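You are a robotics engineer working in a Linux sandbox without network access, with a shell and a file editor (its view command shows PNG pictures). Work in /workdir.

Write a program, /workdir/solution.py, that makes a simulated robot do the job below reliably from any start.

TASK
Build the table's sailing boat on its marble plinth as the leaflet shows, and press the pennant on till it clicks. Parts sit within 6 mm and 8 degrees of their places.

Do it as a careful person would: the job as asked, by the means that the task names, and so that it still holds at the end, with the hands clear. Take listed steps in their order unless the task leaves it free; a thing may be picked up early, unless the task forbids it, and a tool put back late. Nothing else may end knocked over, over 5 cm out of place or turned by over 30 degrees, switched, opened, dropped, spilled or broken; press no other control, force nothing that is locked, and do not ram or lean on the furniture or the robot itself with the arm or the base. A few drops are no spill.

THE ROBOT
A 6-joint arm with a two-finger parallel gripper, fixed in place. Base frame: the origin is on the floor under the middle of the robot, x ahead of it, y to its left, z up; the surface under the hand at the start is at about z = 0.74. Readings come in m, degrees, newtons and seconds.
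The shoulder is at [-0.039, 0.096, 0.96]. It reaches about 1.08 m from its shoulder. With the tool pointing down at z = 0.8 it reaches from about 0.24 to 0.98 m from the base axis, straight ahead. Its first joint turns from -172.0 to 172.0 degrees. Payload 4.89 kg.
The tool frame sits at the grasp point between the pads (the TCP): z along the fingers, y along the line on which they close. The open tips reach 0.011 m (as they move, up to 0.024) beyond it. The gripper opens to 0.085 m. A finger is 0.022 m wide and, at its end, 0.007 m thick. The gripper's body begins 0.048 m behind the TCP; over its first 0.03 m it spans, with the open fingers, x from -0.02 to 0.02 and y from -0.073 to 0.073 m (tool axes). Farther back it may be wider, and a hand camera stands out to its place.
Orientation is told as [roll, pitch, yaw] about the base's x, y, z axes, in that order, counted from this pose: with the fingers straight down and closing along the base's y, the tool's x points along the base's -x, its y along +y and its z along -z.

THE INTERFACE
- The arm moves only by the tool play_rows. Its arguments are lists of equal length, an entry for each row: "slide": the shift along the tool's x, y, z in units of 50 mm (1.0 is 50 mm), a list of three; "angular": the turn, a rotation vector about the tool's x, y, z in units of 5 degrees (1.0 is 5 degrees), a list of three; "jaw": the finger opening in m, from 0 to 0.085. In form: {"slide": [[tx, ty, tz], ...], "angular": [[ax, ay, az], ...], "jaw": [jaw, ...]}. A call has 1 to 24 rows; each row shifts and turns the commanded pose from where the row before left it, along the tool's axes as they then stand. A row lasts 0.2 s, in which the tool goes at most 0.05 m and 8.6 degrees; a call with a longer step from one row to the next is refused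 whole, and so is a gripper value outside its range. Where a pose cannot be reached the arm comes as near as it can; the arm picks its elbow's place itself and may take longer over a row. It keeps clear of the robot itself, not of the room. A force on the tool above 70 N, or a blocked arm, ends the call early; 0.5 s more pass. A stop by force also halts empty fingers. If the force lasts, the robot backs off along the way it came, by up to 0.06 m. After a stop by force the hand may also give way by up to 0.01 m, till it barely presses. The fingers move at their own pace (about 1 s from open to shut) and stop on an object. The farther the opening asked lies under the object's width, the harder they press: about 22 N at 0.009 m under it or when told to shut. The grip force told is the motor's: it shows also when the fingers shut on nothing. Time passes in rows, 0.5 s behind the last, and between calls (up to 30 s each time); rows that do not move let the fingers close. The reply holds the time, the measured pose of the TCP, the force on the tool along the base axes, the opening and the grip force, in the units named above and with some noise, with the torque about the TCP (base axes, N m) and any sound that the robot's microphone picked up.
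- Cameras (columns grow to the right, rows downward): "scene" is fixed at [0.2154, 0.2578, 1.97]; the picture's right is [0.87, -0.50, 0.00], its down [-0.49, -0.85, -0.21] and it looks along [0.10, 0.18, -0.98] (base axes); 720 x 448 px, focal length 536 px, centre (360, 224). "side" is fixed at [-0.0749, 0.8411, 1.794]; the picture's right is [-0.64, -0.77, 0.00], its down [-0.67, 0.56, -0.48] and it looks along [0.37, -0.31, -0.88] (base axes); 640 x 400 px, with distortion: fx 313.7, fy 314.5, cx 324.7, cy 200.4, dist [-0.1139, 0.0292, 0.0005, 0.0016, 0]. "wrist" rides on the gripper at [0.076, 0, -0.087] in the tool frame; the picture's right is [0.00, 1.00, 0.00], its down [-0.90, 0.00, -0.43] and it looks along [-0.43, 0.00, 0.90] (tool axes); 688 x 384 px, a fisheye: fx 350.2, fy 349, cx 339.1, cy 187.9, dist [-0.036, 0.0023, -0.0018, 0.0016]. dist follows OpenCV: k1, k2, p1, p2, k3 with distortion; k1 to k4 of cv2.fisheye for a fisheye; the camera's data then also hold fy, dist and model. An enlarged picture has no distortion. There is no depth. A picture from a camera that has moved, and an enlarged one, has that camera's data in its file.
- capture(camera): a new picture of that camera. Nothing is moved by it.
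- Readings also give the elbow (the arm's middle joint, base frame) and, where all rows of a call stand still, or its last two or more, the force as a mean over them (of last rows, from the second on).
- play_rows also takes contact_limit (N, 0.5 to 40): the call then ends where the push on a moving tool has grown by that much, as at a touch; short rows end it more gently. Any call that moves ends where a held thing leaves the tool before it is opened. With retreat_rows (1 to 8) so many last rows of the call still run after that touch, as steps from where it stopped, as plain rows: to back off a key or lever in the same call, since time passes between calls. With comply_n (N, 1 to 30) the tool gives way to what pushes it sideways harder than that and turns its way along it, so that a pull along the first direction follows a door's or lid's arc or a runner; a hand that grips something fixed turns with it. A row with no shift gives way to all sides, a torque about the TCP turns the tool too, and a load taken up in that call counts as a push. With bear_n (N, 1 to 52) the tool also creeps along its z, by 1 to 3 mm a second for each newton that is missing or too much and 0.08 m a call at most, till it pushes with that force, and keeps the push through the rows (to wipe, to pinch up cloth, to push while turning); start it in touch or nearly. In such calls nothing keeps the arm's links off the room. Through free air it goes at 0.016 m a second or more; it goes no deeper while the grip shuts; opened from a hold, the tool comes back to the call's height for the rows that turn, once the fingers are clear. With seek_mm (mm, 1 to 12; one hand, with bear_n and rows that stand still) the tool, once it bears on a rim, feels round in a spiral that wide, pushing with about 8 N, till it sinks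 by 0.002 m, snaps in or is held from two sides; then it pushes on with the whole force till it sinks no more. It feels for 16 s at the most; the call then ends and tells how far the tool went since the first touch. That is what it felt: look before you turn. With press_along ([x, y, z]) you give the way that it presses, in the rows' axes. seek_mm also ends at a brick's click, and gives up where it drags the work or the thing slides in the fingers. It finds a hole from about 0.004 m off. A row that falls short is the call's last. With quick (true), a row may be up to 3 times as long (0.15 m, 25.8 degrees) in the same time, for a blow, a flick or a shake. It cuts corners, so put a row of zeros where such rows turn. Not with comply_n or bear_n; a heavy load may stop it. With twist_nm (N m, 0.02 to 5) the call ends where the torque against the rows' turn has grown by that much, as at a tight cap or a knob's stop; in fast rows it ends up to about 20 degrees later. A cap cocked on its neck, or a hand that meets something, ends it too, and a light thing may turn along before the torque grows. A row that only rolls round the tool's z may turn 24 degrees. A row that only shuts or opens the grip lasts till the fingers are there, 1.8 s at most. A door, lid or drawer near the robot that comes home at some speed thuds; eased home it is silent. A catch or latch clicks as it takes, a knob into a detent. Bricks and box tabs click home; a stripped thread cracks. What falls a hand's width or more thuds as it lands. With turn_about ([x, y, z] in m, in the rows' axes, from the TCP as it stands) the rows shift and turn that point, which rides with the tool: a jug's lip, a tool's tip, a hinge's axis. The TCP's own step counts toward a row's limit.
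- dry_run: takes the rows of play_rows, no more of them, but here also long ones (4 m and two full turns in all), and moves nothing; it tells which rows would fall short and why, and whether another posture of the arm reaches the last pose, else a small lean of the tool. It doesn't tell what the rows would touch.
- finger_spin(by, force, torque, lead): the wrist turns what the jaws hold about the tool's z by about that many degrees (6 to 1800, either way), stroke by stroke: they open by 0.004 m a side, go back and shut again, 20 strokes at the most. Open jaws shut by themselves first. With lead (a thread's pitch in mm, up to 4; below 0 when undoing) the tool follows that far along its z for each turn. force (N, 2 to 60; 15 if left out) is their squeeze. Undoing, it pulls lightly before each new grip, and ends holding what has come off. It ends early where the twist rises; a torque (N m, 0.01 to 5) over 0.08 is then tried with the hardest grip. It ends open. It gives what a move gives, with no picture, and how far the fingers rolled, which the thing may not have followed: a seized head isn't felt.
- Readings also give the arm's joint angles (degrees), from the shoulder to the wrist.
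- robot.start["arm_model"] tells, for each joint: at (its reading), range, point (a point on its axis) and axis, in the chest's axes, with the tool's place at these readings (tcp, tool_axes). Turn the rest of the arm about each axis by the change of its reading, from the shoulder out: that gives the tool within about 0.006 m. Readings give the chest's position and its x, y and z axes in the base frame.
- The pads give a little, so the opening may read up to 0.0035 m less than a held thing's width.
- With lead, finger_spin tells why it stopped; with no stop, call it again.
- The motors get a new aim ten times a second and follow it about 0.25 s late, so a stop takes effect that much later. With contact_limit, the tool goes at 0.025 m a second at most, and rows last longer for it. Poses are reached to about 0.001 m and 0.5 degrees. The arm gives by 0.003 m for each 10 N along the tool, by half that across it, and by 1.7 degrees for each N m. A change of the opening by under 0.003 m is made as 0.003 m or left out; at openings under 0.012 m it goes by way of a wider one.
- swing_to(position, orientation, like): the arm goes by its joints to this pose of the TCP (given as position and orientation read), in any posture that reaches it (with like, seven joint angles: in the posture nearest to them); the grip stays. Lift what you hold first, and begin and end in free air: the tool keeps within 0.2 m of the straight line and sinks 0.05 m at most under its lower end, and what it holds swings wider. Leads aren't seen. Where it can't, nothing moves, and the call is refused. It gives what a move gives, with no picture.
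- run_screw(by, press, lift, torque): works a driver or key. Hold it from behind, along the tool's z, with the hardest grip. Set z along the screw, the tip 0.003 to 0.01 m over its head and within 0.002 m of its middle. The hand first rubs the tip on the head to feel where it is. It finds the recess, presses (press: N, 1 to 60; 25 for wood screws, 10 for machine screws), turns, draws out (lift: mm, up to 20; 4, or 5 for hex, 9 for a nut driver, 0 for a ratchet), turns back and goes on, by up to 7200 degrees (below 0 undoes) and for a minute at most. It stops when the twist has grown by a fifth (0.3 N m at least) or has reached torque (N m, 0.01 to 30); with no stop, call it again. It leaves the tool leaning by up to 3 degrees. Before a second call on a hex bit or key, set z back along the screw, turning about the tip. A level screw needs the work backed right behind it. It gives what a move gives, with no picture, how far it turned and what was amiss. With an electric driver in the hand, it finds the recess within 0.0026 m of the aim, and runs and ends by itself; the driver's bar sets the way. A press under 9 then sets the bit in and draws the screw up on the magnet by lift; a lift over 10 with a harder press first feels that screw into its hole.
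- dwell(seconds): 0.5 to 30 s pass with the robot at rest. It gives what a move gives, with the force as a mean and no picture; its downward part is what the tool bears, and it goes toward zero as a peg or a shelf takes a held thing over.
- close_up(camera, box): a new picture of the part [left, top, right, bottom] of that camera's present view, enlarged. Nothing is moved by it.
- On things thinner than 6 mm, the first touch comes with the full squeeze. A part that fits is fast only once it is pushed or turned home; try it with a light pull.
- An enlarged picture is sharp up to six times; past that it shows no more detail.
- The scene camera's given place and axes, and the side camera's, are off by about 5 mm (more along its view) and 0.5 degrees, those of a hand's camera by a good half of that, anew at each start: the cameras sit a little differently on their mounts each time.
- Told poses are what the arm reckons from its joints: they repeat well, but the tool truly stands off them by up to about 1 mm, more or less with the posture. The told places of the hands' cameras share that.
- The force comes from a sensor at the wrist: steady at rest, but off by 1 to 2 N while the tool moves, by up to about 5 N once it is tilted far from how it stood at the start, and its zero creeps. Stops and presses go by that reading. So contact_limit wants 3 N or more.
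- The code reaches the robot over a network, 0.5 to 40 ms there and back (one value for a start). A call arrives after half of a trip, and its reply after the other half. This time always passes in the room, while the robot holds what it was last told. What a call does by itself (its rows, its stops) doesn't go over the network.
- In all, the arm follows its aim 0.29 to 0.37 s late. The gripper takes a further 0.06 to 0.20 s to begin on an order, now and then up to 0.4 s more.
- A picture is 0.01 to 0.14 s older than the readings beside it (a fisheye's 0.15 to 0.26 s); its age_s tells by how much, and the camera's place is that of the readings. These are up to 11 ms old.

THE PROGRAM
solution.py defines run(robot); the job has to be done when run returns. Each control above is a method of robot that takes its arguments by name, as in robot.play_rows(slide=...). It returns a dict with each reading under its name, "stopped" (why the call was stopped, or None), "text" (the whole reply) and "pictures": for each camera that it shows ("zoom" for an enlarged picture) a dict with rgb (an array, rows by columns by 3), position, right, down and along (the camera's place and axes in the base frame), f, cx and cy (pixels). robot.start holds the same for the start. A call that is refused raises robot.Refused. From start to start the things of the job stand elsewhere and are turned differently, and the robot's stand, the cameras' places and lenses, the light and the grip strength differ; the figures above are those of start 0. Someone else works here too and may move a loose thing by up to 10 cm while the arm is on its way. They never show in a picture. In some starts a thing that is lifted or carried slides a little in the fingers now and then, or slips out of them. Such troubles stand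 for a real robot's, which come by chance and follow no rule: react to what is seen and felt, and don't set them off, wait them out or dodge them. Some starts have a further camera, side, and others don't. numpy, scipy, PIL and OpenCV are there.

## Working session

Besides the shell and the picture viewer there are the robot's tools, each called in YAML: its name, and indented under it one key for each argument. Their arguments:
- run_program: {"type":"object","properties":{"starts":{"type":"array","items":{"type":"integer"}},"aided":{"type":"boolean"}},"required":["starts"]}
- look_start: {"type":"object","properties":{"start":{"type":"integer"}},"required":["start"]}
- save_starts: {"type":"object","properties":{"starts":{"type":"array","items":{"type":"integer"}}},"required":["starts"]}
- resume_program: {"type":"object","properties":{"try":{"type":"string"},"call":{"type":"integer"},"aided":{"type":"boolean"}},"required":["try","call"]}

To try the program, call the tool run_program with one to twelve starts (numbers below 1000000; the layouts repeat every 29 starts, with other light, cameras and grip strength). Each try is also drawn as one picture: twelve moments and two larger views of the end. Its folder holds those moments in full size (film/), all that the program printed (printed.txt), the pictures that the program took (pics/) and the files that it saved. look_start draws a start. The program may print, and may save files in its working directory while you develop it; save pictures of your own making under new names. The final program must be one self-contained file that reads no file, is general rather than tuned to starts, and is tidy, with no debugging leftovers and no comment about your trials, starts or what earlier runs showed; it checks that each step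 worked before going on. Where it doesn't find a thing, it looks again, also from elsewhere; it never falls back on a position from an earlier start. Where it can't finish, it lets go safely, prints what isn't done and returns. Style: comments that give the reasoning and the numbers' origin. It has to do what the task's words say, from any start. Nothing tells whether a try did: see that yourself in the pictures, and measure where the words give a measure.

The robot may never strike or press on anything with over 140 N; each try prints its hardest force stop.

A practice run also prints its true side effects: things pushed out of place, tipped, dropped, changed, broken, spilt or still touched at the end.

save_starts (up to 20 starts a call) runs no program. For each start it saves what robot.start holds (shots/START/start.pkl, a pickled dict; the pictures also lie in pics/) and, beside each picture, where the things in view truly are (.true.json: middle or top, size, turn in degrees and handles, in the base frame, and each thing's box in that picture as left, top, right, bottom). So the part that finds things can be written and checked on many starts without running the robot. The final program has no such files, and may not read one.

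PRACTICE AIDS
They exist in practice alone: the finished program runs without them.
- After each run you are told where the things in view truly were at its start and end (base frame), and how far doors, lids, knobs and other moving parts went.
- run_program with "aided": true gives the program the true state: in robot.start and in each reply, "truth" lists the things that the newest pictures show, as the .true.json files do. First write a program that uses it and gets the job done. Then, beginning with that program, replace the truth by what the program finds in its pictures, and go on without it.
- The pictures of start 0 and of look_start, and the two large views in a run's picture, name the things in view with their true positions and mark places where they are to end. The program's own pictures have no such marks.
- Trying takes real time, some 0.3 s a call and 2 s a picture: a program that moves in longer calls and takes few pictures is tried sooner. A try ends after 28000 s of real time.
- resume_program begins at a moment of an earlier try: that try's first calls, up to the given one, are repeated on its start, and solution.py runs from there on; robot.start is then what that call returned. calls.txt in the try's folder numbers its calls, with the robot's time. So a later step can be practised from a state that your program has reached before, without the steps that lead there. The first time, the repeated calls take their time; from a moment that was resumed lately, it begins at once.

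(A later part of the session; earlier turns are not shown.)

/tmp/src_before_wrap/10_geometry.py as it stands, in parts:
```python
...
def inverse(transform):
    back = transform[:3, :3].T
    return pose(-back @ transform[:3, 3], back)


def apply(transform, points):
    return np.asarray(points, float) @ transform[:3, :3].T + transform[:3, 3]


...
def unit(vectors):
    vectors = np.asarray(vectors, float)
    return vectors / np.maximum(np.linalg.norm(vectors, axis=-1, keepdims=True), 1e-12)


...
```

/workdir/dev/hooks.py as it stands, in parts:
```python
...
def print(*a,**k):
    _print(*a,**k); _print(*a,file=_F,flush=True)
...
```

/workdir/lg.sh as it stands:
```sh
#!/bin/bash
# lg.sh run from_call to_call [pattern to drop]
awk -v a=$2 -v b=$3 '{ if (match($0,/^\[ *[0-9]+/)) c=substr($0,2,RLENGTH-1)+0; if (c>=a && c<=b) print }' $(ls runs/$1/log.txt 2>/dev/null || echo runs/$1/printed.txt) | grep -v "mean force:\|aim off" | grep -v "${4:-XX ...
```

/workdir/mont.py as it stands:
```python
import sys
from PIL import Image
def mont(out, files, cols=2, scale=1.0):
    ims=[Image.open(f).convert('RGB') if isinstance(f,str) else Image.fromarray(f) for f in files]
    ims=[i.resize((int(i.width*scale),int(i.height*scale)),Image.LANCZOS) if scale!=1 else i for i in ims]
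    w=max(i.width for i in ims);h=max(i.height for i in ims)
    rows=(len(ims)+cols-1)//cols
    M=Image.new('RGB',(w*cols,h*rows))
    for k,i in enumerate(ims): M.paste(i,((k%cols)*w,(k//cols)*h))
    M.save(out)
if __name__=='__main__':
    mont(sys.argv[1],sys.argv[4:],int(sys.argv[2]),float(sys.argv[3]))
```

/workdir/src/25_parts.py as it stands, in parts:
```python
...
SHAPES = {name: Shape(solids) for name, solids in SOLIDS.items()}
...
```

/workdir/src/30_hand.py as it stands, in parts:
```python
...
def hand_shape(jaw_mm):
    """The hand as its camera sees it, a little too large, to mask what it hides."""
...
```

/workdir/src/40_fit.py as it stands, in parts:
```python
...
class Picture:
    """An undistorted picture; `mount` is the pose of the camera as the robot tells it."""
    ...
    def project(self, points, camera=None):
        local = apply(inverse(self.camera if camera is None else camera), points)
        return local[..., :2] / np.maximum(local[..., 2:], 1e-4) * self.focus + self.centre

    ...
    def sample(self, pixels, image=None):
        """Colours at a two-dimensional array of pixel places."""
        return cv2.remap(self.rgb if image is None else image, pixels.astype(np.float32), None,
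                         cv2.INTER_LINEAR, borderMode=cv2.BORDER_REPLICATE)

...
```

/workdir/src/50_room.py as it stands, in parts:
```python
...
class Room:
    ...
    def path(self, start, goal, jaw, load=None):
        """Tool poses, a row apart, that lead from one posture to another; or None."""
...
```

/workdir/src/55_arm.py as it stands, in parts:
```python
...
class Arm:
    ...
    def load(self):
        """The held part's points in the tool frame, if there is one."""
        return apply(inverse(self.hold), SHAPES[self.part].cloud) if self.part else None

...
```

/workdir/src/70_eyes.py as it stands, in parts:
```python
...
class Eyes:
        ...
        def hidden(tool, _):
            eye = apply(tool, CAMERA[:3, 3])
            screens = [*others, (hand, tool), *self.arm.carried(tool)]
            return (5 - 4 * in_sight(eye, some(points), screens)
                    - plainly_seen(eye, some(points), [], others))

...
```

```bash
cd /workdir && cat src/25_parts.py src/60_world.py
```

```text
# --------------------------------------------------------------------------- the kit
# All sizes were measured in close-ups of the hand's camera. A part's frame has x toward the bow
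# and z up; its origin lies on the axis of its tenon or hole, at the level that it is seated on.

TABLE = 0.74
HOLE = 8.6                # square holes; the 8 mm tenons have chamfers of 0.9 mm
TENON = 22.0              # how deep a tenon goes in
DECK_HOLES = {"rudder": -145, "mizzen": -100, "wheel": -68, "main sail": 16, "jib": 112}
SPARE_X = {"sail block": -50, "fittings block": -71}      # each block has one empty hole
DECK_HALF_WIDTHS = (20.0, 22.6, 24.7, 26.45, 27.75, 28.6, 29.0, 29.05, 28.8, 28.2, 27.05, 25.2,
                    22.5, 18.95, 14.4, 8.8, 2.0)          # every 20 mm from stern to bow


def tenon(top):
    return np.vstack([box((-4, 4), (-4, 4), (top, 1.5 - TENON)),
                      box((-3.1, 3.1), (-3.1, 3.1), (-TENON,))]), "wood"


def plinth_solids():
    solids = [(rounded_box((-120, 120), (-50, 50), (0, 20), 1.5), "marble"),
              (box((-35, 35), (-50.4, -50), (3, 17)), "brass")]         # the name plate
    for x, radius in ((-50, 5.5), (50, 4.0)):       # the thick peg is the one toward the stern
        solids += [(lathe([(20, 13), (30, 13)], x), "brass"),
                   (lathe([(30, radius), (43, radius), (46, radius - 1.85)], x), "brass")]
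    return solids


def hull_solids():
    def waterline(z, length, width):
        return np.array([(x * length, side * half * width, z) for side in (-1, 1)
                         for x, half in zip(range(-160, 161, 20), DECK_HALF_WIDTHS)])
    lines = [waterline(0, 1, 1), waterline(-0.3, 1, 1), waterline(-26.4, 0.93, 0.94),
             waterline(-46, 0.75, 0.63)]
    solids = [(np.vstack(lines[k:k + 2]), paint)
              for k, paint in enumerate(("wood", "white", "navy"))]
    solids += [(square_hole(x, 0, 0, HOLE), "hole") for x in DECK_HOLES.values()]
    return solids + [(lathe([(0, 4), (8.5, 4), (12, 2.3)], -28), "brass"),      # the cabin's peg
                     (lathe([(0, 6), (12.5, 6), (16, 4)], 70), "brass")]        # the bollard


def wheel_solids():
    hub = np.array([-8.0, 0.0, 23.5])
    solids = [tenon(0), (rounded_box((-6, 6), (-6, 6), (0, 27.4), 0.9), "brass")]
    solids += [(piece[:, [2, 0, 1]] + hub, "wood") for piece in ring_pieces(12.55, 1.83, 16, 8)]
    for angle in np.arange(4) * np.pi / 4:
        spoke = 17 * np.array([0, np.cos(angle), np.sin(angle)])
        solids.append((rod(hub - spoke, hub + spoke, 1.13, 6), "wood"))
    return solids


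def mast_solids(foot, top, boom, tack, clew, head, paint):
    """A round mast on a square tenon, with a boom (x, z, radius) and a triangular sail."""
    boom_end, boom_z, boom_radius = boom
    return [tenon(foot), (lathe([(foot, 5.47), (top, 5.47)]), "wood"),
            (rod((-4.5, 0, boom_z), (boom_end, 0, boom_z), boom_radius), "wood"),
            (plate([(-5.2, tack), (clew, tack), (-5.2, head)], 2.5), paint)]


def block_solids(spare_x):
    return [(box((-85, 85), (-60, 60), (0, 30)), "pine"),
            (square_hole(spare_x, -35, 30, HOLE), "hole")]


SOLIDS = {
    "plinth": plinth_solids(),
    "hull": hull_solids(),
    "cabin": [(box((-62, 16), (-18, 18), (0, 20)), "blue")]
    + [(square_hole(x, 0, z, 10.3), "hole") for x, z in ((0, 20), (0, -0.05), (-44, -0.05))],
    "lifebuoy": [(piece + (0, 0, 5.3), "white" if k // 3 % 2 else "red")
                 for k, piece in enumerate(ring_pieces(12.75, 5.3, 24, 14))],
    "wheel": wheel_solids(),
    "rudder": [tenon(-0.4), (rounded_box((-34, 8), (-6, 6), (-0.4, 15), 1.4), "wood"),
               (plate([(-20, -0.4), (-34, -0.4), (-45.9, -28), (-20, -28)], 4.2), "navy")],
    "mizzen": mast_solids(22.8, 115.0, (-63.9, 34.0, 2.9), 37.3, -60.4, 110.3, "blue"),
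    "jib": [tenon(28), (rod((20.5, 0, 24.3), (-78.2, 0, 141.7), 2.07), "wood"),
            (plate([(18.6, 24.4), (-73.8, 28.1), (-77.9, 140.5)], 2.4), "orange")],
    "main sail": mast_solids(41.1, 165.0, (-99.9, 50.1, 2.9), 53.4, -96.6, 160.7, "white")
    + [(lathe([(165, 3.2), (176.3, 3.2), (178, 2.1)]), "brass")],
    "pennant": [(lathe([(0, 7.5), (18.7, 7.5), (22, 5.45)]), "brass"),
                (plate([(-7, 3.2), (-7, 19.6), (-41, 11.85)], 2.0), "red")],
    "sail block": block_solids(SPARE_X["sail block"]),
    "fittings block": block_solids(SPARE_X["fittings block"])
    + [(lathe([(30, 3), (38.5, 3), (40, 2.1)], 60) - (0, 35, 0), "pine")],      # the pennant's pin
    "leaflet": [(np.vstack([box((-210, 210), (-97, 50), (0,)), box((-210, 210), (53,), (265,)),
                            box((-130, 130), (97,), (0,))]), "white")],
}
SHAPES = {name: Shape(solids) for name, solids in SOLIDS.items()}


def both_sides(x, y, z):
    return [(x, y, z), (x, -y, z)]


# The ways in which a thing can lie, as its direction that then points down: the faces of its
# convex hull that have the centre of mass over them. The most usual one comes first.
BOTTOM, TOP = (0, 0, -1), (0, 0, 1)
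DOWN_SIDES = {
    "hull": [BOTTOM, *both_sides(0.02, 0.91, -0.41), *both_sides(0.03, 1, -0.07)],
    "cabin": [BOTTOM, TOP, *both_sides(0, 1, 0)],
    "wheel": [(1, 0, 0), (-0.985, 0, -0.17), *both_sides(0.66, 0.75, 0),
              *both_sides(0.14, 0.96, -0.25)],
    "rudder": [*both_sides(0, 1, 0), (0.25, 0, -0.97), TOP, (0.98, 0, -0.18)],
    "mizzen": both_sides(-0.04, 1, 0),
    "jib": both_sides(-0.027, 1, 0),
    "main sail": both_sides(-0.026, 1, 0),
    "pennant": [BOTTOM, TOP, *both_sides(-0.156, 0.988, 0)],
}
RESTS = {name: [shape.resting(side) for side in DOWN_SIDES.get(name, [BOTTOM])]
         for name, shape in SHAPES.items()}
# Half turns after which only the cabin's holes, or the pennant's chamfer, tell the difference.
TWINS = {name: [pose(SHAPES[name].middle) @ turn(axis, 180) @ pose(-SHAPES[name].middle)
                for axis in axes] for name, axes in (("cabin", "xyz"), ("pennant", "x"))}


# --------------------------------------------------------------------------- what stands where

class Berth:
    """A place for a part: on a peg or in a hole of a carrier, or on the table if there is none.

    `entry` is how far the part has to rise to come free.
    """

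    def __init__(self, carrier, offset, entry=0.0):
        self.carrier, self.offset, self.entry = carrier, offset, entry


def seat(carrier, x, y, z, entry, yaw=0):
    return Berth(carrier, pose(np.array([x, y, z]) / 1000) @ turn("z", yaw), entry / 1000)


# The leaflet's steps, in its order. The lifebuoy looks the same after each quarter turn.
STEPS = {
    "hull": [seat("plinth", 10, 0, 76, 16)],
    "cabin": [seat("hull", DECK_HOLES["main sail"], 0, 0, 12)],
    "lifebuoy": [seat("hull", 70, 0, 0, 16, yaw) for yaw in (0, 90, 180, 270)],
    **{name: [seat("hull", DECK_HOLES[name], 0, 0, TENON)]
       for name in ("wheel", "rudder", "mizzen", "jib")},
    "main sail": [seat("hull", DECK_HOLES["main sail"], 0, 0, TENON + 20)],     # through the cabin
    "pennant": [seat("main sail", 0, 0, 165, 13)],
}
# How the kit is handed over in its two blocks, and the hole in each that is left empty.
STOWED = {
    "mizzen": seat("sail block", 60, -35, 30, TENON),
    "main sail": seat("sail block", 60, 35, 30, TENON),
    "jib": seat("fittings block", 40, 35, 30, TENON),
    "pennant": seat("fittings block", 60, -35, 30, 10),
}
SPARE_HOLES = [seat(block, x, -35, 30, TENON, yaw) for block, x in SPARE_X.items()
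               for yaw in (0, 90, 180, 270)]
# A pennant that lies flat cannot be pinched at its flag's tip; with the flag on its pin, it can.
PENNANT_PROPS = [Berth("fittings block", pose((0.06, -0.035, 0.041)) @ turn("z", yaw) @ turn("y", 9)
                       @ turn("x", roll) @ pose((0.022, 0, -0.0116)))
                 for yaw in (90, 135, 180) for roll in (-90, 90)]
WITH_TENON = ("wheel", "rudder", "mizzen", "jib", "main sail")


def spare_berths(name):
    """The holes and pegs in the blocks that take a part."""
    return ([STOWED[name]] if name in STOWED else []) + (SPARE_HOLES if name in WITH_TENON else [])


class World:
    """The places of the things, and which of them rides on which."""

    def __init__(self):
        self.places, self.berths = {}, {}
        self.cloth = None         # the table's outline

    def set(self, name, place):
        """Notes a thing's place and the peg or hole that it is on, if any. Its riders go along."""
        for rider in self.family(name)[1:]:
            self.places[rider] = place @ inverse(self.places[name]) @ self.places[rider]
        self.places[name], self.berths[name] = place, None
        least = np.inf
        for berth in STEPS.get(name, []) + spare_berths(name):
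            if berth.carrier in self.places:
                offset = inverse(self.place_of(berth)) @ place
                x, y, z = offset[:3, 3]
                swing = difference(offset, np.eye(4))[1]
                entered = np.hypot(x, y) < 0.006 and -0.004 < z < berth.entry
                if entered and offset[2, 2] > 0.96 and swing < least:       # upright to 16 degrees
                    self.berths[name], least = berth, swing

    def forget(self, name):
        del self.places[name], self.berths[name]

    def family(self, name):
        """A thing and all that rides on it."""
        riders = [other for other, berth in self.berths.items() if berth and berth.carrier == name]
        return [name] + [member for rider in riders for member in self.family(rider)]

    def seated(self, name, shift=0.003, swing=5.0):
        """Whether a part sits as the leaflet shows, with a reserve on the 6 mm and 8 degrees."""
        berth = self.berths.get(name)
        if berth not in STEPS[name]:
            return False
        off = difference(self.place_of(berth), self.places[name])
        return off[0] < shift and off[1] < swing

    def berth_now(self, name):
        """The berth that a part is to be taken from, as it truly stands there."""
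        return Berth(None, self.places[name], self.berths[name].entry if self.berths[name] else 0.0)

    def bodies(self, without=()):
        return [(SHAPES[name], place) for name, place in self.places.items() if name not in without]

    def place_of(self, berth):
        return berth.offset if berth.carrier is None else self.places[berth.carrier] @ berth.offset

    def assembly(self, name):
        """One shape for a thing with its riders, in the thing's frame."""
        members = self.family(name)
        if len(members) == 1:
            return SHAPES[name]
        back = inverse(self.places[name])
        return joined({member: back @ self.places[member] for member in members})

    def on_cloth(self, point):
        """How far a point lies inside the table's outline."""
        return cv2.pointPolygonTest(self.cloth, tuple(point[:2].tolist()), True)

    def ground(self, point, without=()):
        """The point of the table, or of a thing on it, that lies right under a point."""
        fall = trace(point, -UP[None], self.bodies(without))[0][0]
        return point - min(fall, point[2] - TABLE) * UP

    def free_spot(self, name):
        """A spot on the table, in easy reach and near the part, with room for the hand round it."""
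        tree = Room(self.bodies([name])).tree
        near = self.places.get(name, self.places["plinth"])[:3, 3]
        spots = [SHOULDER * (1, 1, 0) + (out * np.cos(angle), out * np.sin(angle), TABLE)
                 for out in np.arange(0.4, 0.75, 0.04) for angle in np.radians(range(-150, 150, 4))]
        need = SHAPES[name].radius + 0.1

        def merit(spot):
            room = min(tree.query(spot + 0.03 * UP)[0], self.on_cloth(spot) + 0.02, need)
            return room - 0.03 * np.linalg.norm(spot - near)

        return max(spots, key=merit)


def joined(offsets):
    """One shape from several of the kit's, each at its offset."""
    return Shape([(apply(offset, points / 1000) * 1000, paint)
                  for name, offset in offsets.items() for points, paint in SOLIDS[name]])
```

```bash
cd /workdir && python mont.py v/a.png 3 0.6 runs/037_start64/f039_cabin.jpg runs/037_start64/f047_cabin.jpg runs/037_start64/f048_cabin.jpg runs/037_start64/f030_cabin.jpg runs/037_start64/f031_cabin.jpg runs/037_start64/f014_cabin.jpg; ls runs/037_start64/f027*; cat src/20_shapes.py | sed -n 1,140p
```

```text
runs/037_start64/f027_cabin.jpg
# --------------------------------------------------------------------------- shapes
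# Every thing is a union of painted convex solids, given by their corners in millimetres.

# The paints' median colours in pictures that are balanced so that the cloth has its colour.
PAINTS = {
    "table": (112, 150, 118), "wood": (181, 148, 94), "pine": (199, 177, 112),
    "brass": (174, 143, 76), "hole": (57, 62, 57), "blue": (102, 160, 185),
    "navy": (84, 115, 125), "red": (175, 103, 80), "orange": (180, 115, 84),
    "white": (238, 249, 214), "marble": (213, 223, 187), "hand": (44, 50, 46),
}
PAINT = {name: index for index, name in enumerate(PAINTS)}


def box(x, y, z):
    return np.array([(a, b, c) for a in x for b in y for c in z], float)


def rounded_box(x, y, z, radius):
    """A box whose edges are rounded, with three facets to the quarter circle."""
    core = box(*[(low + radius, high - radius) for low, high in (x, y, z)])
    side, slant = radius, radius * np.sqrt(0.5)
    bumps = np.array([(side, 0, 0), (0, side, 0), (0, 0, side), (slant, slant, 0),
                      (slant, 0, slant), (0, slant, slant)])
    outward = np.sign(core - core.mean(0))
    return (core[:, None] + outward[:, None] * bumps).reshape(-1, 3)


def lathe(profile, x=0.0, sides=20):
    """An upright round solid at the given x, from (z, radius) pairs."""
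    angles = np.arange(sides) * 2 * np.pi / sides
    return np.array([(x + r * np.cos(a), r * np.sin(a), z) for z, r in profile for a in angles])


def rod(start, end, radius, sides=12):
    start, end = np.array(start, float), np.array(end, float)
    along = unit(end - start)
    first = unit(np.cross(along, (0.3, 1.0, 0.0) if abs(along[1]) < 0.9 else (1.0, 0.0, 0.0)))
    angles = np.arange(sides)[:, None] * 2 * np.pi / sides
    ring = radius * (np.cos(angles) * first + np.sin(angles) * np.cross(along, first))
    return np.vstack([start + ring, end + ring])


def plate(outline, thickness):
    """A flat piece in the boat's middle plane, from (x, z) corners."""
    return np.array([(x, y, z) for x, z in outline for y in (-thickness / 2, thickness / 2)])


def ring_pieces(radius, tube, count, sides=12):
    """A torus round z, as convex pieces."""
    around = np.arange(sides) * 2 * np.pi / sides
    reach, height = radius + tube * np.cos(around), tube * np.sin(around)
    cuts = [np.c_[reach * np.cos(a), reach * np.sin(a), height]
            for a in np.arange(count + 1) * 2 * np.pi / count]
    return [np.vstack(pair) for pair in zip(cuts, cuts[1:])]


def square_hole(x, y, z, width):
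    """The mouth of a hole, as a dark patch that stands a hair above the surface."""
    return box((x - width / 2, x + width / 2), (y - width / 2, y + width / 2), (z + 0.01, z + 0.04))


class Shape:
    """Painted convex solids, with what is needed to cast rays and to draw outlines."""

    def __init__(self, solids):
        corners, planes, edges, self.first_plane = [], [], [], []
        corner_count = plane_count = 0
        for number, (points, _) in enumerate(solids):
            hull = ConvexHull(points / 1000)
            _, kept, face = np.unique(np.round(hull.equations, 5) + 0.0, axis=0,
                                      return_index=True, return_inverse=True)
            face = face.ravel() + plane_count
            for one, triangle in enumerate(hull.simplices):
                for opposite, other in enumerate(hull.neighbors[one]):
                    if face[one] < face[other]:
                        ends = np.delete(triangle, opposite) + corner_count
                        edges.append((*ends, face[one], face[other], number))
            self.first_plane.append(plane_count)
            corners.append(hull.points)
            planes.append(hull.equations[kept])
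            corner_count += len(points)
            plane_count += len(kept)
        self.solids = corners
        self.first_corner = np.cumsum([0] + [len(points) for points in corners[:-1]])
        self.corners = np.vstack(corners)
        self.planes = np.vstack(planes)
        self.edges = np.array(edges)
        self.paints = np.array([PAINT[paint] for _, paint in solids])
        self.low, self.high = self.corners.min(0), self.corners.max(0)
        self.middle = (self.low + self.high) / 2
        self.radius = float(np.linalg.norm(self.corners - self.middle, axis=1).max())

    def cast(self, origin, rays):
        """For unit rays in the shape's frame: how far each goes, and which solid it meets."""
        reach, solid = np.full(len(rays), np.inf), np.zeros(len(rays), int)
        to_middle = self.middle - origin
        near = np.flatnonzero(to_middle @ to_middle - (rays @ to_middle) ** 2 < self.radius ** 2)
        gap = -(self.planes[:, :3] @ origin + self.planes[:, 3])
        for begin in range(0, len(near), 2000):
            chosen = near[begin:begin + 2000]
            slope = rays[chosen] @ self.planes[:, :3].T
            slope[slope == 0] = 1e-12
            meets = gap / slope
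            enter = np.maximum.reduceat(np.where(slope < 0, meets, -np.inf), self.first_plane, 1)
            leave = np.minimum.reduceat(np.where(slope > 0, meets, np.inf), self.first_plane, 1)
            enter[(enter >= leave) | (enter < 0)] = np.inf
            reach[chosen], solid[chosen] = enter.min(1), enter.argmin(1)
        return reach, solid

    def rim(self, eye):
        """The edges that bound each solid as seen from a point in the shape's frame."""
        facing = self.planes[:, :3] @ eye + self.planes[:, 3] > 0
        return self.edges[facing[self.edges[:, 2]] != facing[self.edges[:, 3]]]

    def resting(self, down):
        """The pose on z = 0 in which the given direction of the shape points down."""
        rotation = tipping(down, -UP)
        x, y, _ = apply(rotation, self.middle)
        return shifted(rotation, (-x, -y, -apply(rotation, self.corners)[:, 2].min()))

    @cached_property
    def cloud(self):
        """Points on the outside, about 3 mm apart (more on large things), for clearances."""
        return self.surface(max(0.003, self.radius / 35))

    @cached_property
    def fine_cloud(self):
        return self.surface(max(0.001, self.radius / 130))

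    def surface(self, spacing):
        found = []
        for points in self.solids:
            for a, b, c in points[ConvexHull(points).simplices]:
                steps = int(np.linalg.norm([b - a, c - a, c - b], axis=1).max() / spacing) + 1
                i, j = np.triu_indices(steps + 1)
                found.append(a + np.outer(i, b - a) / steps + np.outer(j - i, c - a) / steps)
        found = np.vstack(found)
        return found[np.unique(np.round(found / spacing), axis=0, return_index=True)[1]]
```

View /workdir/v/a.png

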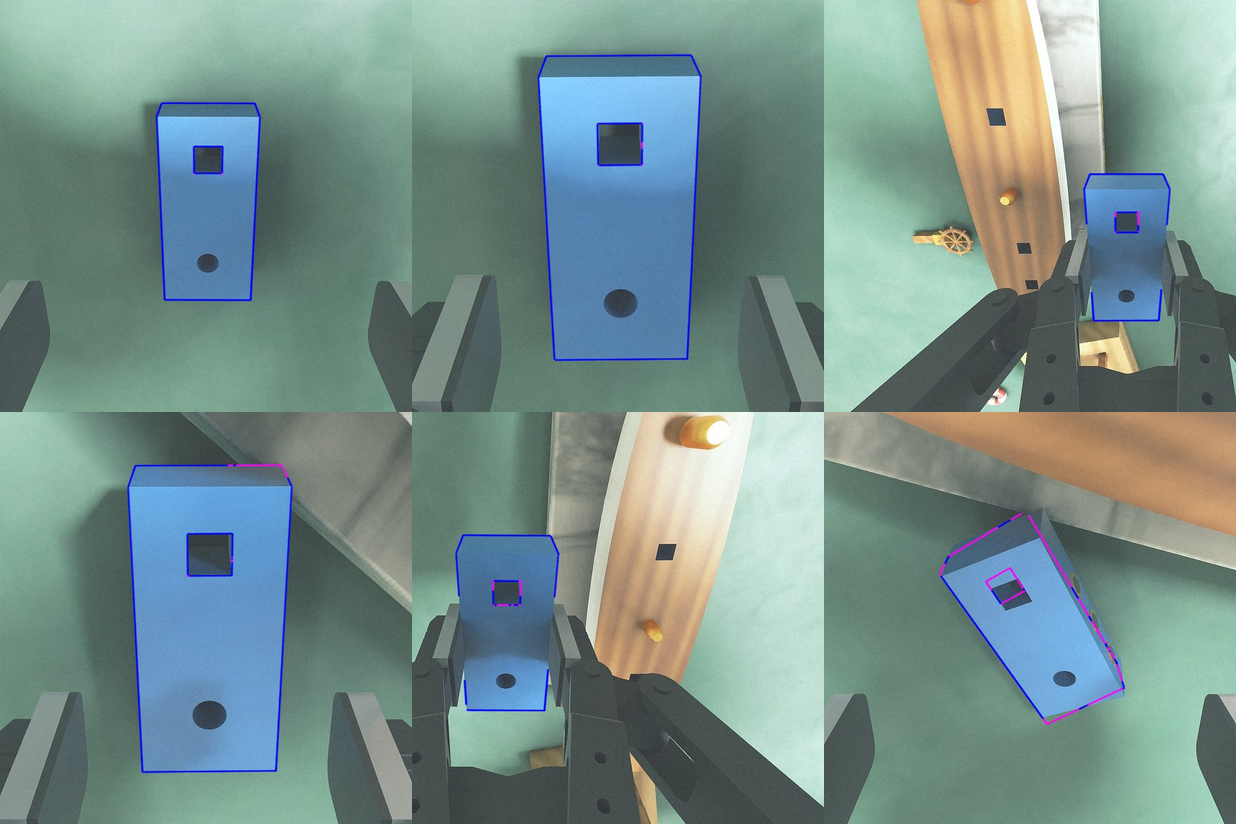

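```bash
cd /workdir && ls dev; cat dev/lib.py; ls runs/037_start64/pics | head -8; ls runs/037_start64/pics | wc -l; du -sh runs; df -h . | tail -1; sed -n 1,60p dev/corp*.py 2>/dev/null | head -90
```

```text
b1.pkl
b2.pkl
b2.py
b3.py
b4.pkl
b4.py
bundle.py
e1.py
e2.py
e3.py
e4.py
e40.py
ed.py
exp1.py
exp2.py
exp3.py
hooks.py
lib.py
meas.py
old1.py
p.py
params.py
qd.py
rests.py
show.py
t1.py
t10.py
t11.py
t12.py
t13.py
t2.py
t3.py
t4.py
t5.py
t6.py
t7.py
t8.py
t9.py
worlds.pkl
x0.py
import sys,pickle,json,time,os,glob
sys.path[:0]=['/workdir','/workdir/dev']
for _f in sorted(glob.glob('/workdir/src/*.py')): exec(compile(open(_f).read(),_f,'exec'))
from mont import mont
np.set_printoptions(precision=3,suppress=True,linewidth=200)
def overlay(pic,bodies,only=None,r=8,im=None,col=(255,0,255)):
    im=np.ascontiguousarray(pic.rgb.astype(np.uint8)) if im is None else im
    for k,(sh,pl) in enumerate(bodies):
        if only is not None and k not in only: continue
        o=Outline(pic,sh,pl,bodies[:k]+bodies[k+1:]+pic.hand)
        for p in o.pixels: cv2.circle(im,tuple(np.round(p*8).astype(int)),r,col,-1,cv2.LINE_AA,3)
    return im
NAMES={'boat hull':'hull','blue cabin':'cabin','red lifebuoy':'lifebuoy','steering wheel':'wheel','boat rudder':'rudder','blue mizzen sail':'mizzen','orange jib sail':'jib','white main sail':'main sail','red pennant':'pennant','sail block':'sail block','fittings block':'fittings block','marble plinth':'plinth','leaflet':'leaflet'}
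def truth(i):
    th={}
    for f in glob.glob(f'/workdir/shots/{i}/pics/*.true.json'):
        for x in json.load(open(f))['things']: th[NAMES.get(x['name'],x['name'])]=x
    return th
def start(i): return pickle.load(open(f'/workdir/shots/{i}/start.pkl','rb'))
from PIL import Image as _Image
def picfile(run,call):
    calls=[l.split() for l in open(f'/workdir/runs/{run}/calls.txt') if l[0].isdigit()]
    k=sum(1 for c in calls if int(c[0])<=call and c[-1] in('capture','close_up'))
    return [f for f in sorted(glob.glob(f'/workdir/runs/{run}/pics/*.json'),key=lambda f:int(os.path.basename(f).split('_')[0])) if not os.path.basename(f).startswith('000') and 'true' not in f][k-1]
def loadpic(f,jaw=.085,fix=np.eye(4)):
    d=json.load(open(f)); d['rgb']=np.array(_Image.open(f[:-4]+'png').convert('RGB'))
    p=Picture(d); p=Picture(d,p.mount@inverse(CAMERA),jaw); return p.seen_from(p.mount@fix)
def loadstate(run,name):
    places,cloth,wf,sc,tp,call=pickle.load(open(f'/workdir/runs/{run}/state_{name.replace(" ","")}.pkl','rb'))
    w=World(); w.cloth=cloth
    for n in ["leaflet","plinth",*SPARE_X,*STEPS]:
        if n in places: w.set(n,places[n].copy())
    return w,wf
1056_zoom.json
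1056_zoom.png
1057_scene.json
1057_scene.png
1060_zoom.json
1060_zoom.png
1077_zoom.json
1077_zoom.png
334
4.7G	runs
/dev/vda        252G  6.2G   75G   8% /
```

```bash
cd /workdir && cat dev/t13.py; cat dev/t12.py | head -40
```

```text
# random fallen poses near the boat: can the planner (with predicted shoves) get them out?  t13.py start n name...
from t6 import *
def drop(w,name,rng):
    room=Room(w.bodies([name]))
    while True:
        rest=RESTS[name][rng.integers(min(4,len(RESTS[name])))]
        xy=apply(w.places['plinth'],(rng.uniform(-.26,.26),rng.uniform(-.12,.12),0))
        pl=pose((xy[0],xy[1],TABLE))@turn('z',rng.uniform(0,360))@rest
        pts=apply(pl,SHAPES[name].cloud); d=room.tree.query(pts)[0].min()
        if .002<d<.015 and all(w.ground(p+.012*UP,[name])[2]<TABLE+1e-4 and np.isinf(trace(p,-UP[None],w.bodies([name]))[0][0]) for p in some(pts,10)):
            inside=[np.all((apply(inverse(w.places[b]),pts)>SHAPES[b].low-.001)&(apply(inverse(w.places[b]),pts)<SHAPES[b].high),1).any() for b in ('plinth',*SPARE_X)]
            if not any(inside): return pl
if __name__=='__main__':
  i=int(sys.argv[1]); rng=np.random.default_rng(i)
  for name in sys.argv[3:]:
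    for rep in range(int(sys.argv[2])):
        w=world(i)
        for n in STEPS:
            if n==name: break
            w.set(n,w.place_of(STEPS[n][0]))
        w.set(name,drop(w,name,rng)); rel=apply(inverse(w.places['plinth'])@w.places[name],SHAPES[name].middle)
        t=time.process_time(); out=[]; earlier=[]
        for leg in range(7):
            P=Planner(w,name); src=w.berth_now(name); r=P.route(src)
            if r is None:
                t1=time.process_time(); plan=P.shove(earlier)
                if not plan: out.append('STUCK'); break
                tool,shift=plan; earlier.append(tool); out.append(f'shove({angle_between(tool[:3,2],-UP):.0f},{time.process_time()-t1:.0f}s)')
                pts=apply(w.places[name],SHAPES[name].cloud); spot=apply(tool,(0,0,finger_reach(0)))+.016*unit(shift)
                end=pushed(pts,spot,unit(shift)*SHOVE)[-1]
                R=Rotation.align_vectors(end-end.mean(0),pts-pts.mean(0))[0].as_matrix()
                w.set(name,pose(end.mean(0),R)@pose(-pts.mean(0))@w.places[name]); continue
            idx,berth=r; hold,width=P.tools[idx],P.widths[idx]
            a=joints_for(shifted(w.place_of(src)@hold,(src.entry+.02)*UP)); b=joints_for(shifted(w.place_of(berth)@hold,(berth.entry+.012)*UP))
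            room=Room(w.bodies([name])); load=apply(inverse(hold),SHAPES[name].cloud)
            p=room.path(a,b,width,load); lift=min(room.tree.query(apply(w.places[name],SHAPES[name].cloud)+k*UP)[0].min() for k in (.007,.014,.02))
            out.append(f"{berth.carrier}/w{width*1000:.0f}"+('' if p else ' NOPATH')+(' LIFTHIT' if lift<.0015 and not src.entry else ''))
            w.set(name,w.place_of(berth))
            if berth in STEPS[name]: break
        else: out.append('LOOP')
        print(name,np.round(rel[:2]*1000),*out,f'{time.process_time()-t:.0f}s',flush=True)
from lib import *
import re
order=['survey',*STEPS]; WID={'hull':.057,'cabin':.036,'lifebuoy':.035,'wheel':.032,'rudder':.012,'mizzen':.011,'jib':.008,'main sail':.011,'pennant':.015}
rng=np.random.default_rng(0); res=[]
for run in ['018_start4','018_start5','019_start6','019_start8']:
    part=None; aiming=False
    for l in open(f'/workdir/runs/{run}/printed.txt',errors='ignore'):
        if m:=re.match(r'\[ *\d+ +\d+\] build (.*)',l): part=m[1]
        if 'take_aim 0' in l: aiming=True
        if 'take_aim ->' in l or 'relocate' in l: aiming=False
        if aiming and (m:=re.match(r'\[ *(\d+) +\d+\] +fit#\d+ (hull|plinth) ',l)) and m[2]!=part:
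            w,wf=loadstate(run,order[order.index(part)-1]); p=loadpic(picfile(run,int(m[1])),WID[part],wf); c=m[2]
            if part=='hull': continue
            out=[]
            offs=[np.zeros(3)]+[1.5e-3*unit(rng.normal(size=3)) for _ in range(3)]
            for sp,wd in ((.7,.003),(1.5,.003),(1.5,.005),(1.5,.008)):
                F=[fit([p],SHAPES[c],shifted(w.places[c],o),spreads(sp,(.05,.05,.2)),w.bodies([c,part]),wd) for o in offs]
                out.append(np.mean([f.support for f in F]))
            print(run,m[1],part,np.array(out),as_step(inverse(w.places[c])@F[0].place)[:3]*1000,flush=True); res.append(out)
print(np.mean(res,0))
```

```bash
cd /workdir && cat > dev/corp.py <<'E'
from lib import *
def records(run):
    f=open(f'/workdir/runs/{run}/corpus.pk','rb')
    while True:
        try: yield pickle.load(f)
        except Exception: return
def offset(run):
    # resumed runs count their calls from the state's number
    return 0
def pics_of(run,r,shift=0):
    out=[]
    for p in r['pics']:
        fs=glob.glob(f"/workdir/runs/{run}/pics/{p['call']+shift:03d}_*.json")
        fs=[f for f in fs if 'true' not in f]
        d=json.load(open(fs[0])); d['rgb']=np.array(_Image.open(fs[0][:-4]+'png').convert('RGB'))
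        q=Picture(d); q.camera=p['camera']; q.play=p['play']; q.cloth=p['cloth']
        if p['hidden'] is not None: q.hidden=np.unpackbits(p['hidden'])[:q.hidden.size].reshape(q.hidden.shape)>0
        q.hand=[(hand_shape(round(p['jaw']*1000)) if k==0 else SHAPES[n],pl) for k,(n,pl) in enumerate(p['hand'])]
        out.append(q)
    return out
from PIL import Image as _Image
E
cd dev; cat > /tmp/c1.py <<'E'
from corp import *
rs=[r for r in records('037_start64') if r['n'] in (30,39,47)]
print([(r['n'],[p['call'] for p in r['pics']]) for r in rs])
print(sorted(os.listdir('/workdir/runs/037_start64/pics'),key=lambda f:int(f.split('_')[0]))[:70:2])
# pennant seen from below?
for run in sorted(os.listdir('/workdir/runs')):
    if not os.path.exists(f'/workdir/runs/{run}/corpus.pk'): continue
    for r in records(run):
        if r['name']=='pennant':
            for p in r['pics']:
                v=unit(apply(inverse(r['new']),p['camera'][:3,3]))
                if v[2]<-.25 and r['truth'] and np.linalg.norm(apply(r['new'],SHAPES['pennant'].middle)-r['truth']['centre'])<.002: print(run,r['n'],p['call'],v,r['stack'][3:7])
E
PYTHONPATH=.:$PYTHONPATH python /tmp/c1.py | cut -c1-900 | head -50
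```

```text
[(30, [139]), (39, [324]), (47, [328])]
['237_wrist.png', '238_scene.png', '239_scene.json', '242_zoom.json', '245_zoom.json', '250_zoom.json', '253_zoom.json', '256_scene.png', '259_zoom.json', '262_zoom.json', '263_scene.json', '266_zoom.png', '284_zoom.png', '327_zoom.json', '328_zoom.png', '331_zoom.json', '377_zoom.png', '378_zoom.png', '381_zoom.png', '459_zoom.json', '460_scene.png', '463_zoom.json', '480_zoom.json', '525_zoom.json', '526_zoom.json', '529_zoom.json', '574_zoom.json', '575_zoom.json', '578_zoom.png', '657_zoom.json', '658_scene.png', '661_zoom.png', '679_zoom.png', '725_zoom.png', '726_zoom.json']
034_start67 144 522 [-0.43  -0.018 -0.903] ['identify', 'g', 'lay_down', 'g']
```

```bash
cd /workdir/dev && cat > corp.py <<'E'
from lib import *
from PIL import Image as _Image
def records(run):
    f=open(f'/workdir/runs/{run}/corpus.pk','rb')
    while True:
        try: yield pickle.load(f)
        except Exception: return
_idx={}
def files(run):
    if run not in _idx:
        fs=sorted((f for f in glob.glob(f'/workdir/runs/{run}/pics/*.json') if 'true' not in f),key=lambda f:int(os.path.basename(f).split('_')[0]))
        _idx[run]=[(f,json.load(open(f))) for f in fs]
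    return _idx[run]
def pics_of(run,r):
    out=[]
    for p in r['pics']:
        def cost(fd):
            f,d=fd; n=int(os.path.basename(f).split('_')[0])
            return ('zoom' not in f)*5+np.linalg.norm(np.array(d['position'])-p['camera'][:3,3])/.01+np.linalg.norm(np.array(d['right'])-p['camera'][:3,0])/.03+abs(n-p['call'])/400
        f,d=min(files(run),key=cost); d=dict(d); d['rgb']=np.array(_Image.open(f[:-4]+'png').convert('RGB'))
        q=Picture(d); q.camera=p['camera']; q.play=p['play']; q.cloth=p['cloth']; q.file=f
        if p['hidden'] is not None: q.hidden=np.unpackbits(p['hidden'])[:q.hidden.size].reshape(q.hidden.shape)>0
        q.hand=[(hand_shape(round(p['jaw']*1000)) if k==0 else SHAPES[n],pl) for k,(n,pl) in enumerate(p['hand'])]
        out.append(q)
    return out
def others_of(r): return [(SHAPES[n],p) for n,p in r['others']]
E
cat > /tmp/c2.py <<'E'
from corp import *
ims=[]
for run,ns in (('037_start64',(30,39,47)),('034_start67',(144,))):
  for r in records(run):
    if r['n'] in ns:
        p=pics_of(run,r)[0]; print(p.file)
        # rectify the face
        if r['name']=='cabin': c=np.array([-.044,0,.02]); s=.008
        else: c=np.array([0,0,0]); s=.010
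        g=np.stack(np.meshgrid(np.linspace(-s,s,400),np.linspace(-s,s,400),0),-1)[:,:,0]+c
        px=p.project(apply(r['new'],g.reshape(-1,3))).reshape(400,400,2)
        im=p.sample(px).astype(np.uint8); ims.append(im)
        lum=im.astype(float).sum(2); m=lum<(np.percentile(lum,3)+np.median(lum[100:300,60:80]))/2
        ys,xs=np.nonzero(m); print(r['n'],'centre',(np.array([xs.mean(),ys.mean()])-199.5)*2*s/399*1000,'r',np.sqrt(m.sum()/np.pi)*2*s/399*1000, np.median(im[m],0))
        if r['name']=='pennant': ims.append(cv2.resize(p.rgb.astype(np.uint8),(400,400)))
_Image.fromarray(np.hstack(ims)).save('/workdir/v/a.png')
E
PYTHONPATH=.:$PYTHONPATH python /tmp/c2.py
```

```text
/workdir/runs/037_start64/pics/266_zoom.json
30 centre [0.035 0.013] r 4.3998579392764166 [54. 66. 81.]
/workdir/runs/037_start64/pics/459_zoom.json
39 centre [ 0.05  -0.005] r 4.37225844929368 [54. 66. 79.]
/workdir/runs/037_start64/pics/463_zoom.json
47 centre [ 0.057 -0.008] r 4.381380243761191 [54. 65. 77.]
/workdir/runs/034_start67/pics/563_zoom.json
144 centre [-1.64  -5.067] r 5.93675000801092 [86. 97. 81.]Traceback (most recent call last):
  File "/tmp/c2.py", line 16, in <module>
    _Image.fromarray(np.hstack(ims)).save('/workdir/v/a.png')
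    ^^^^^^
NameError: name '_Image' is not defined
```

View /workdir/v/a.png

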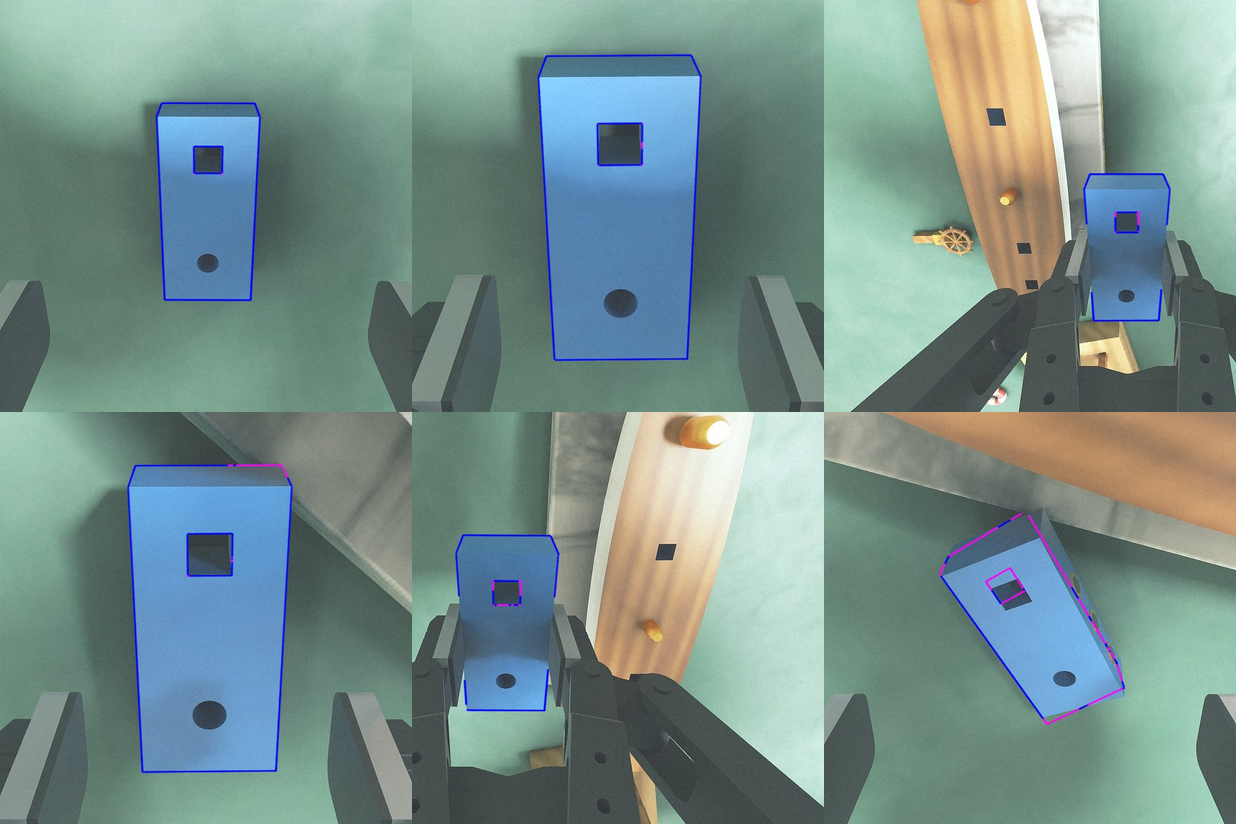

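```bash
cd /workdir/dev && sed -i 's/^_Image.fromarray/import PIL.Image; PIL.Image.fromarray/' /tmp/c2.py && PYTHONPATH=.:$PYTHONPATH python /tmp/c2.py >/dev/null; cd ..; ./lg.sh 034_start67 519 524 presence
```

```text
[519   800]   identify pennant
[522   802]    fit#143 pennant q=0.83 d=0.16 moved [-1.4   0.87  0.24] [ 0.09 -0.64  0.7 ] err [0.58 0.41 0.06]
[522   802]    fit#144 pennant q=0.79 d=0.22 moved [-1.19 -0.85 -0.5 ] [ 0.15  2.52 -0.91] err [-0.91  1.25 -0.23]
[522   802]    fit#145 pennant q=0.33 d=0.90 moved [ 1.03 -0.36  0.76] [ 0.03 -2.1  -1.75] err [ 28.99 -15.15  -0.14]
[522   802]    fit#146 pennant q=0.33 d=0.90 moved [ 0.71  0.45 -0.15] [ 0.13  0.49 -0.05] err [ 29.83 -16.31  -0.  ]
[522   802]    fit#147 pennant q=0.27 d=0.92 moved [-0.16 -0.41  0.13] [ 0.29 -0.54 -0.1 ] err [ 6.87  6.67 -0.03]
[522   802]   identify -> True
[522   802]  refresh
[523   802]  pick pennant
[523   802]   route
[523   802]   route -> main sail w 0.015 tcp [-0.    0.   27.96] z [ 0.  0. -1.] 0.0s
```

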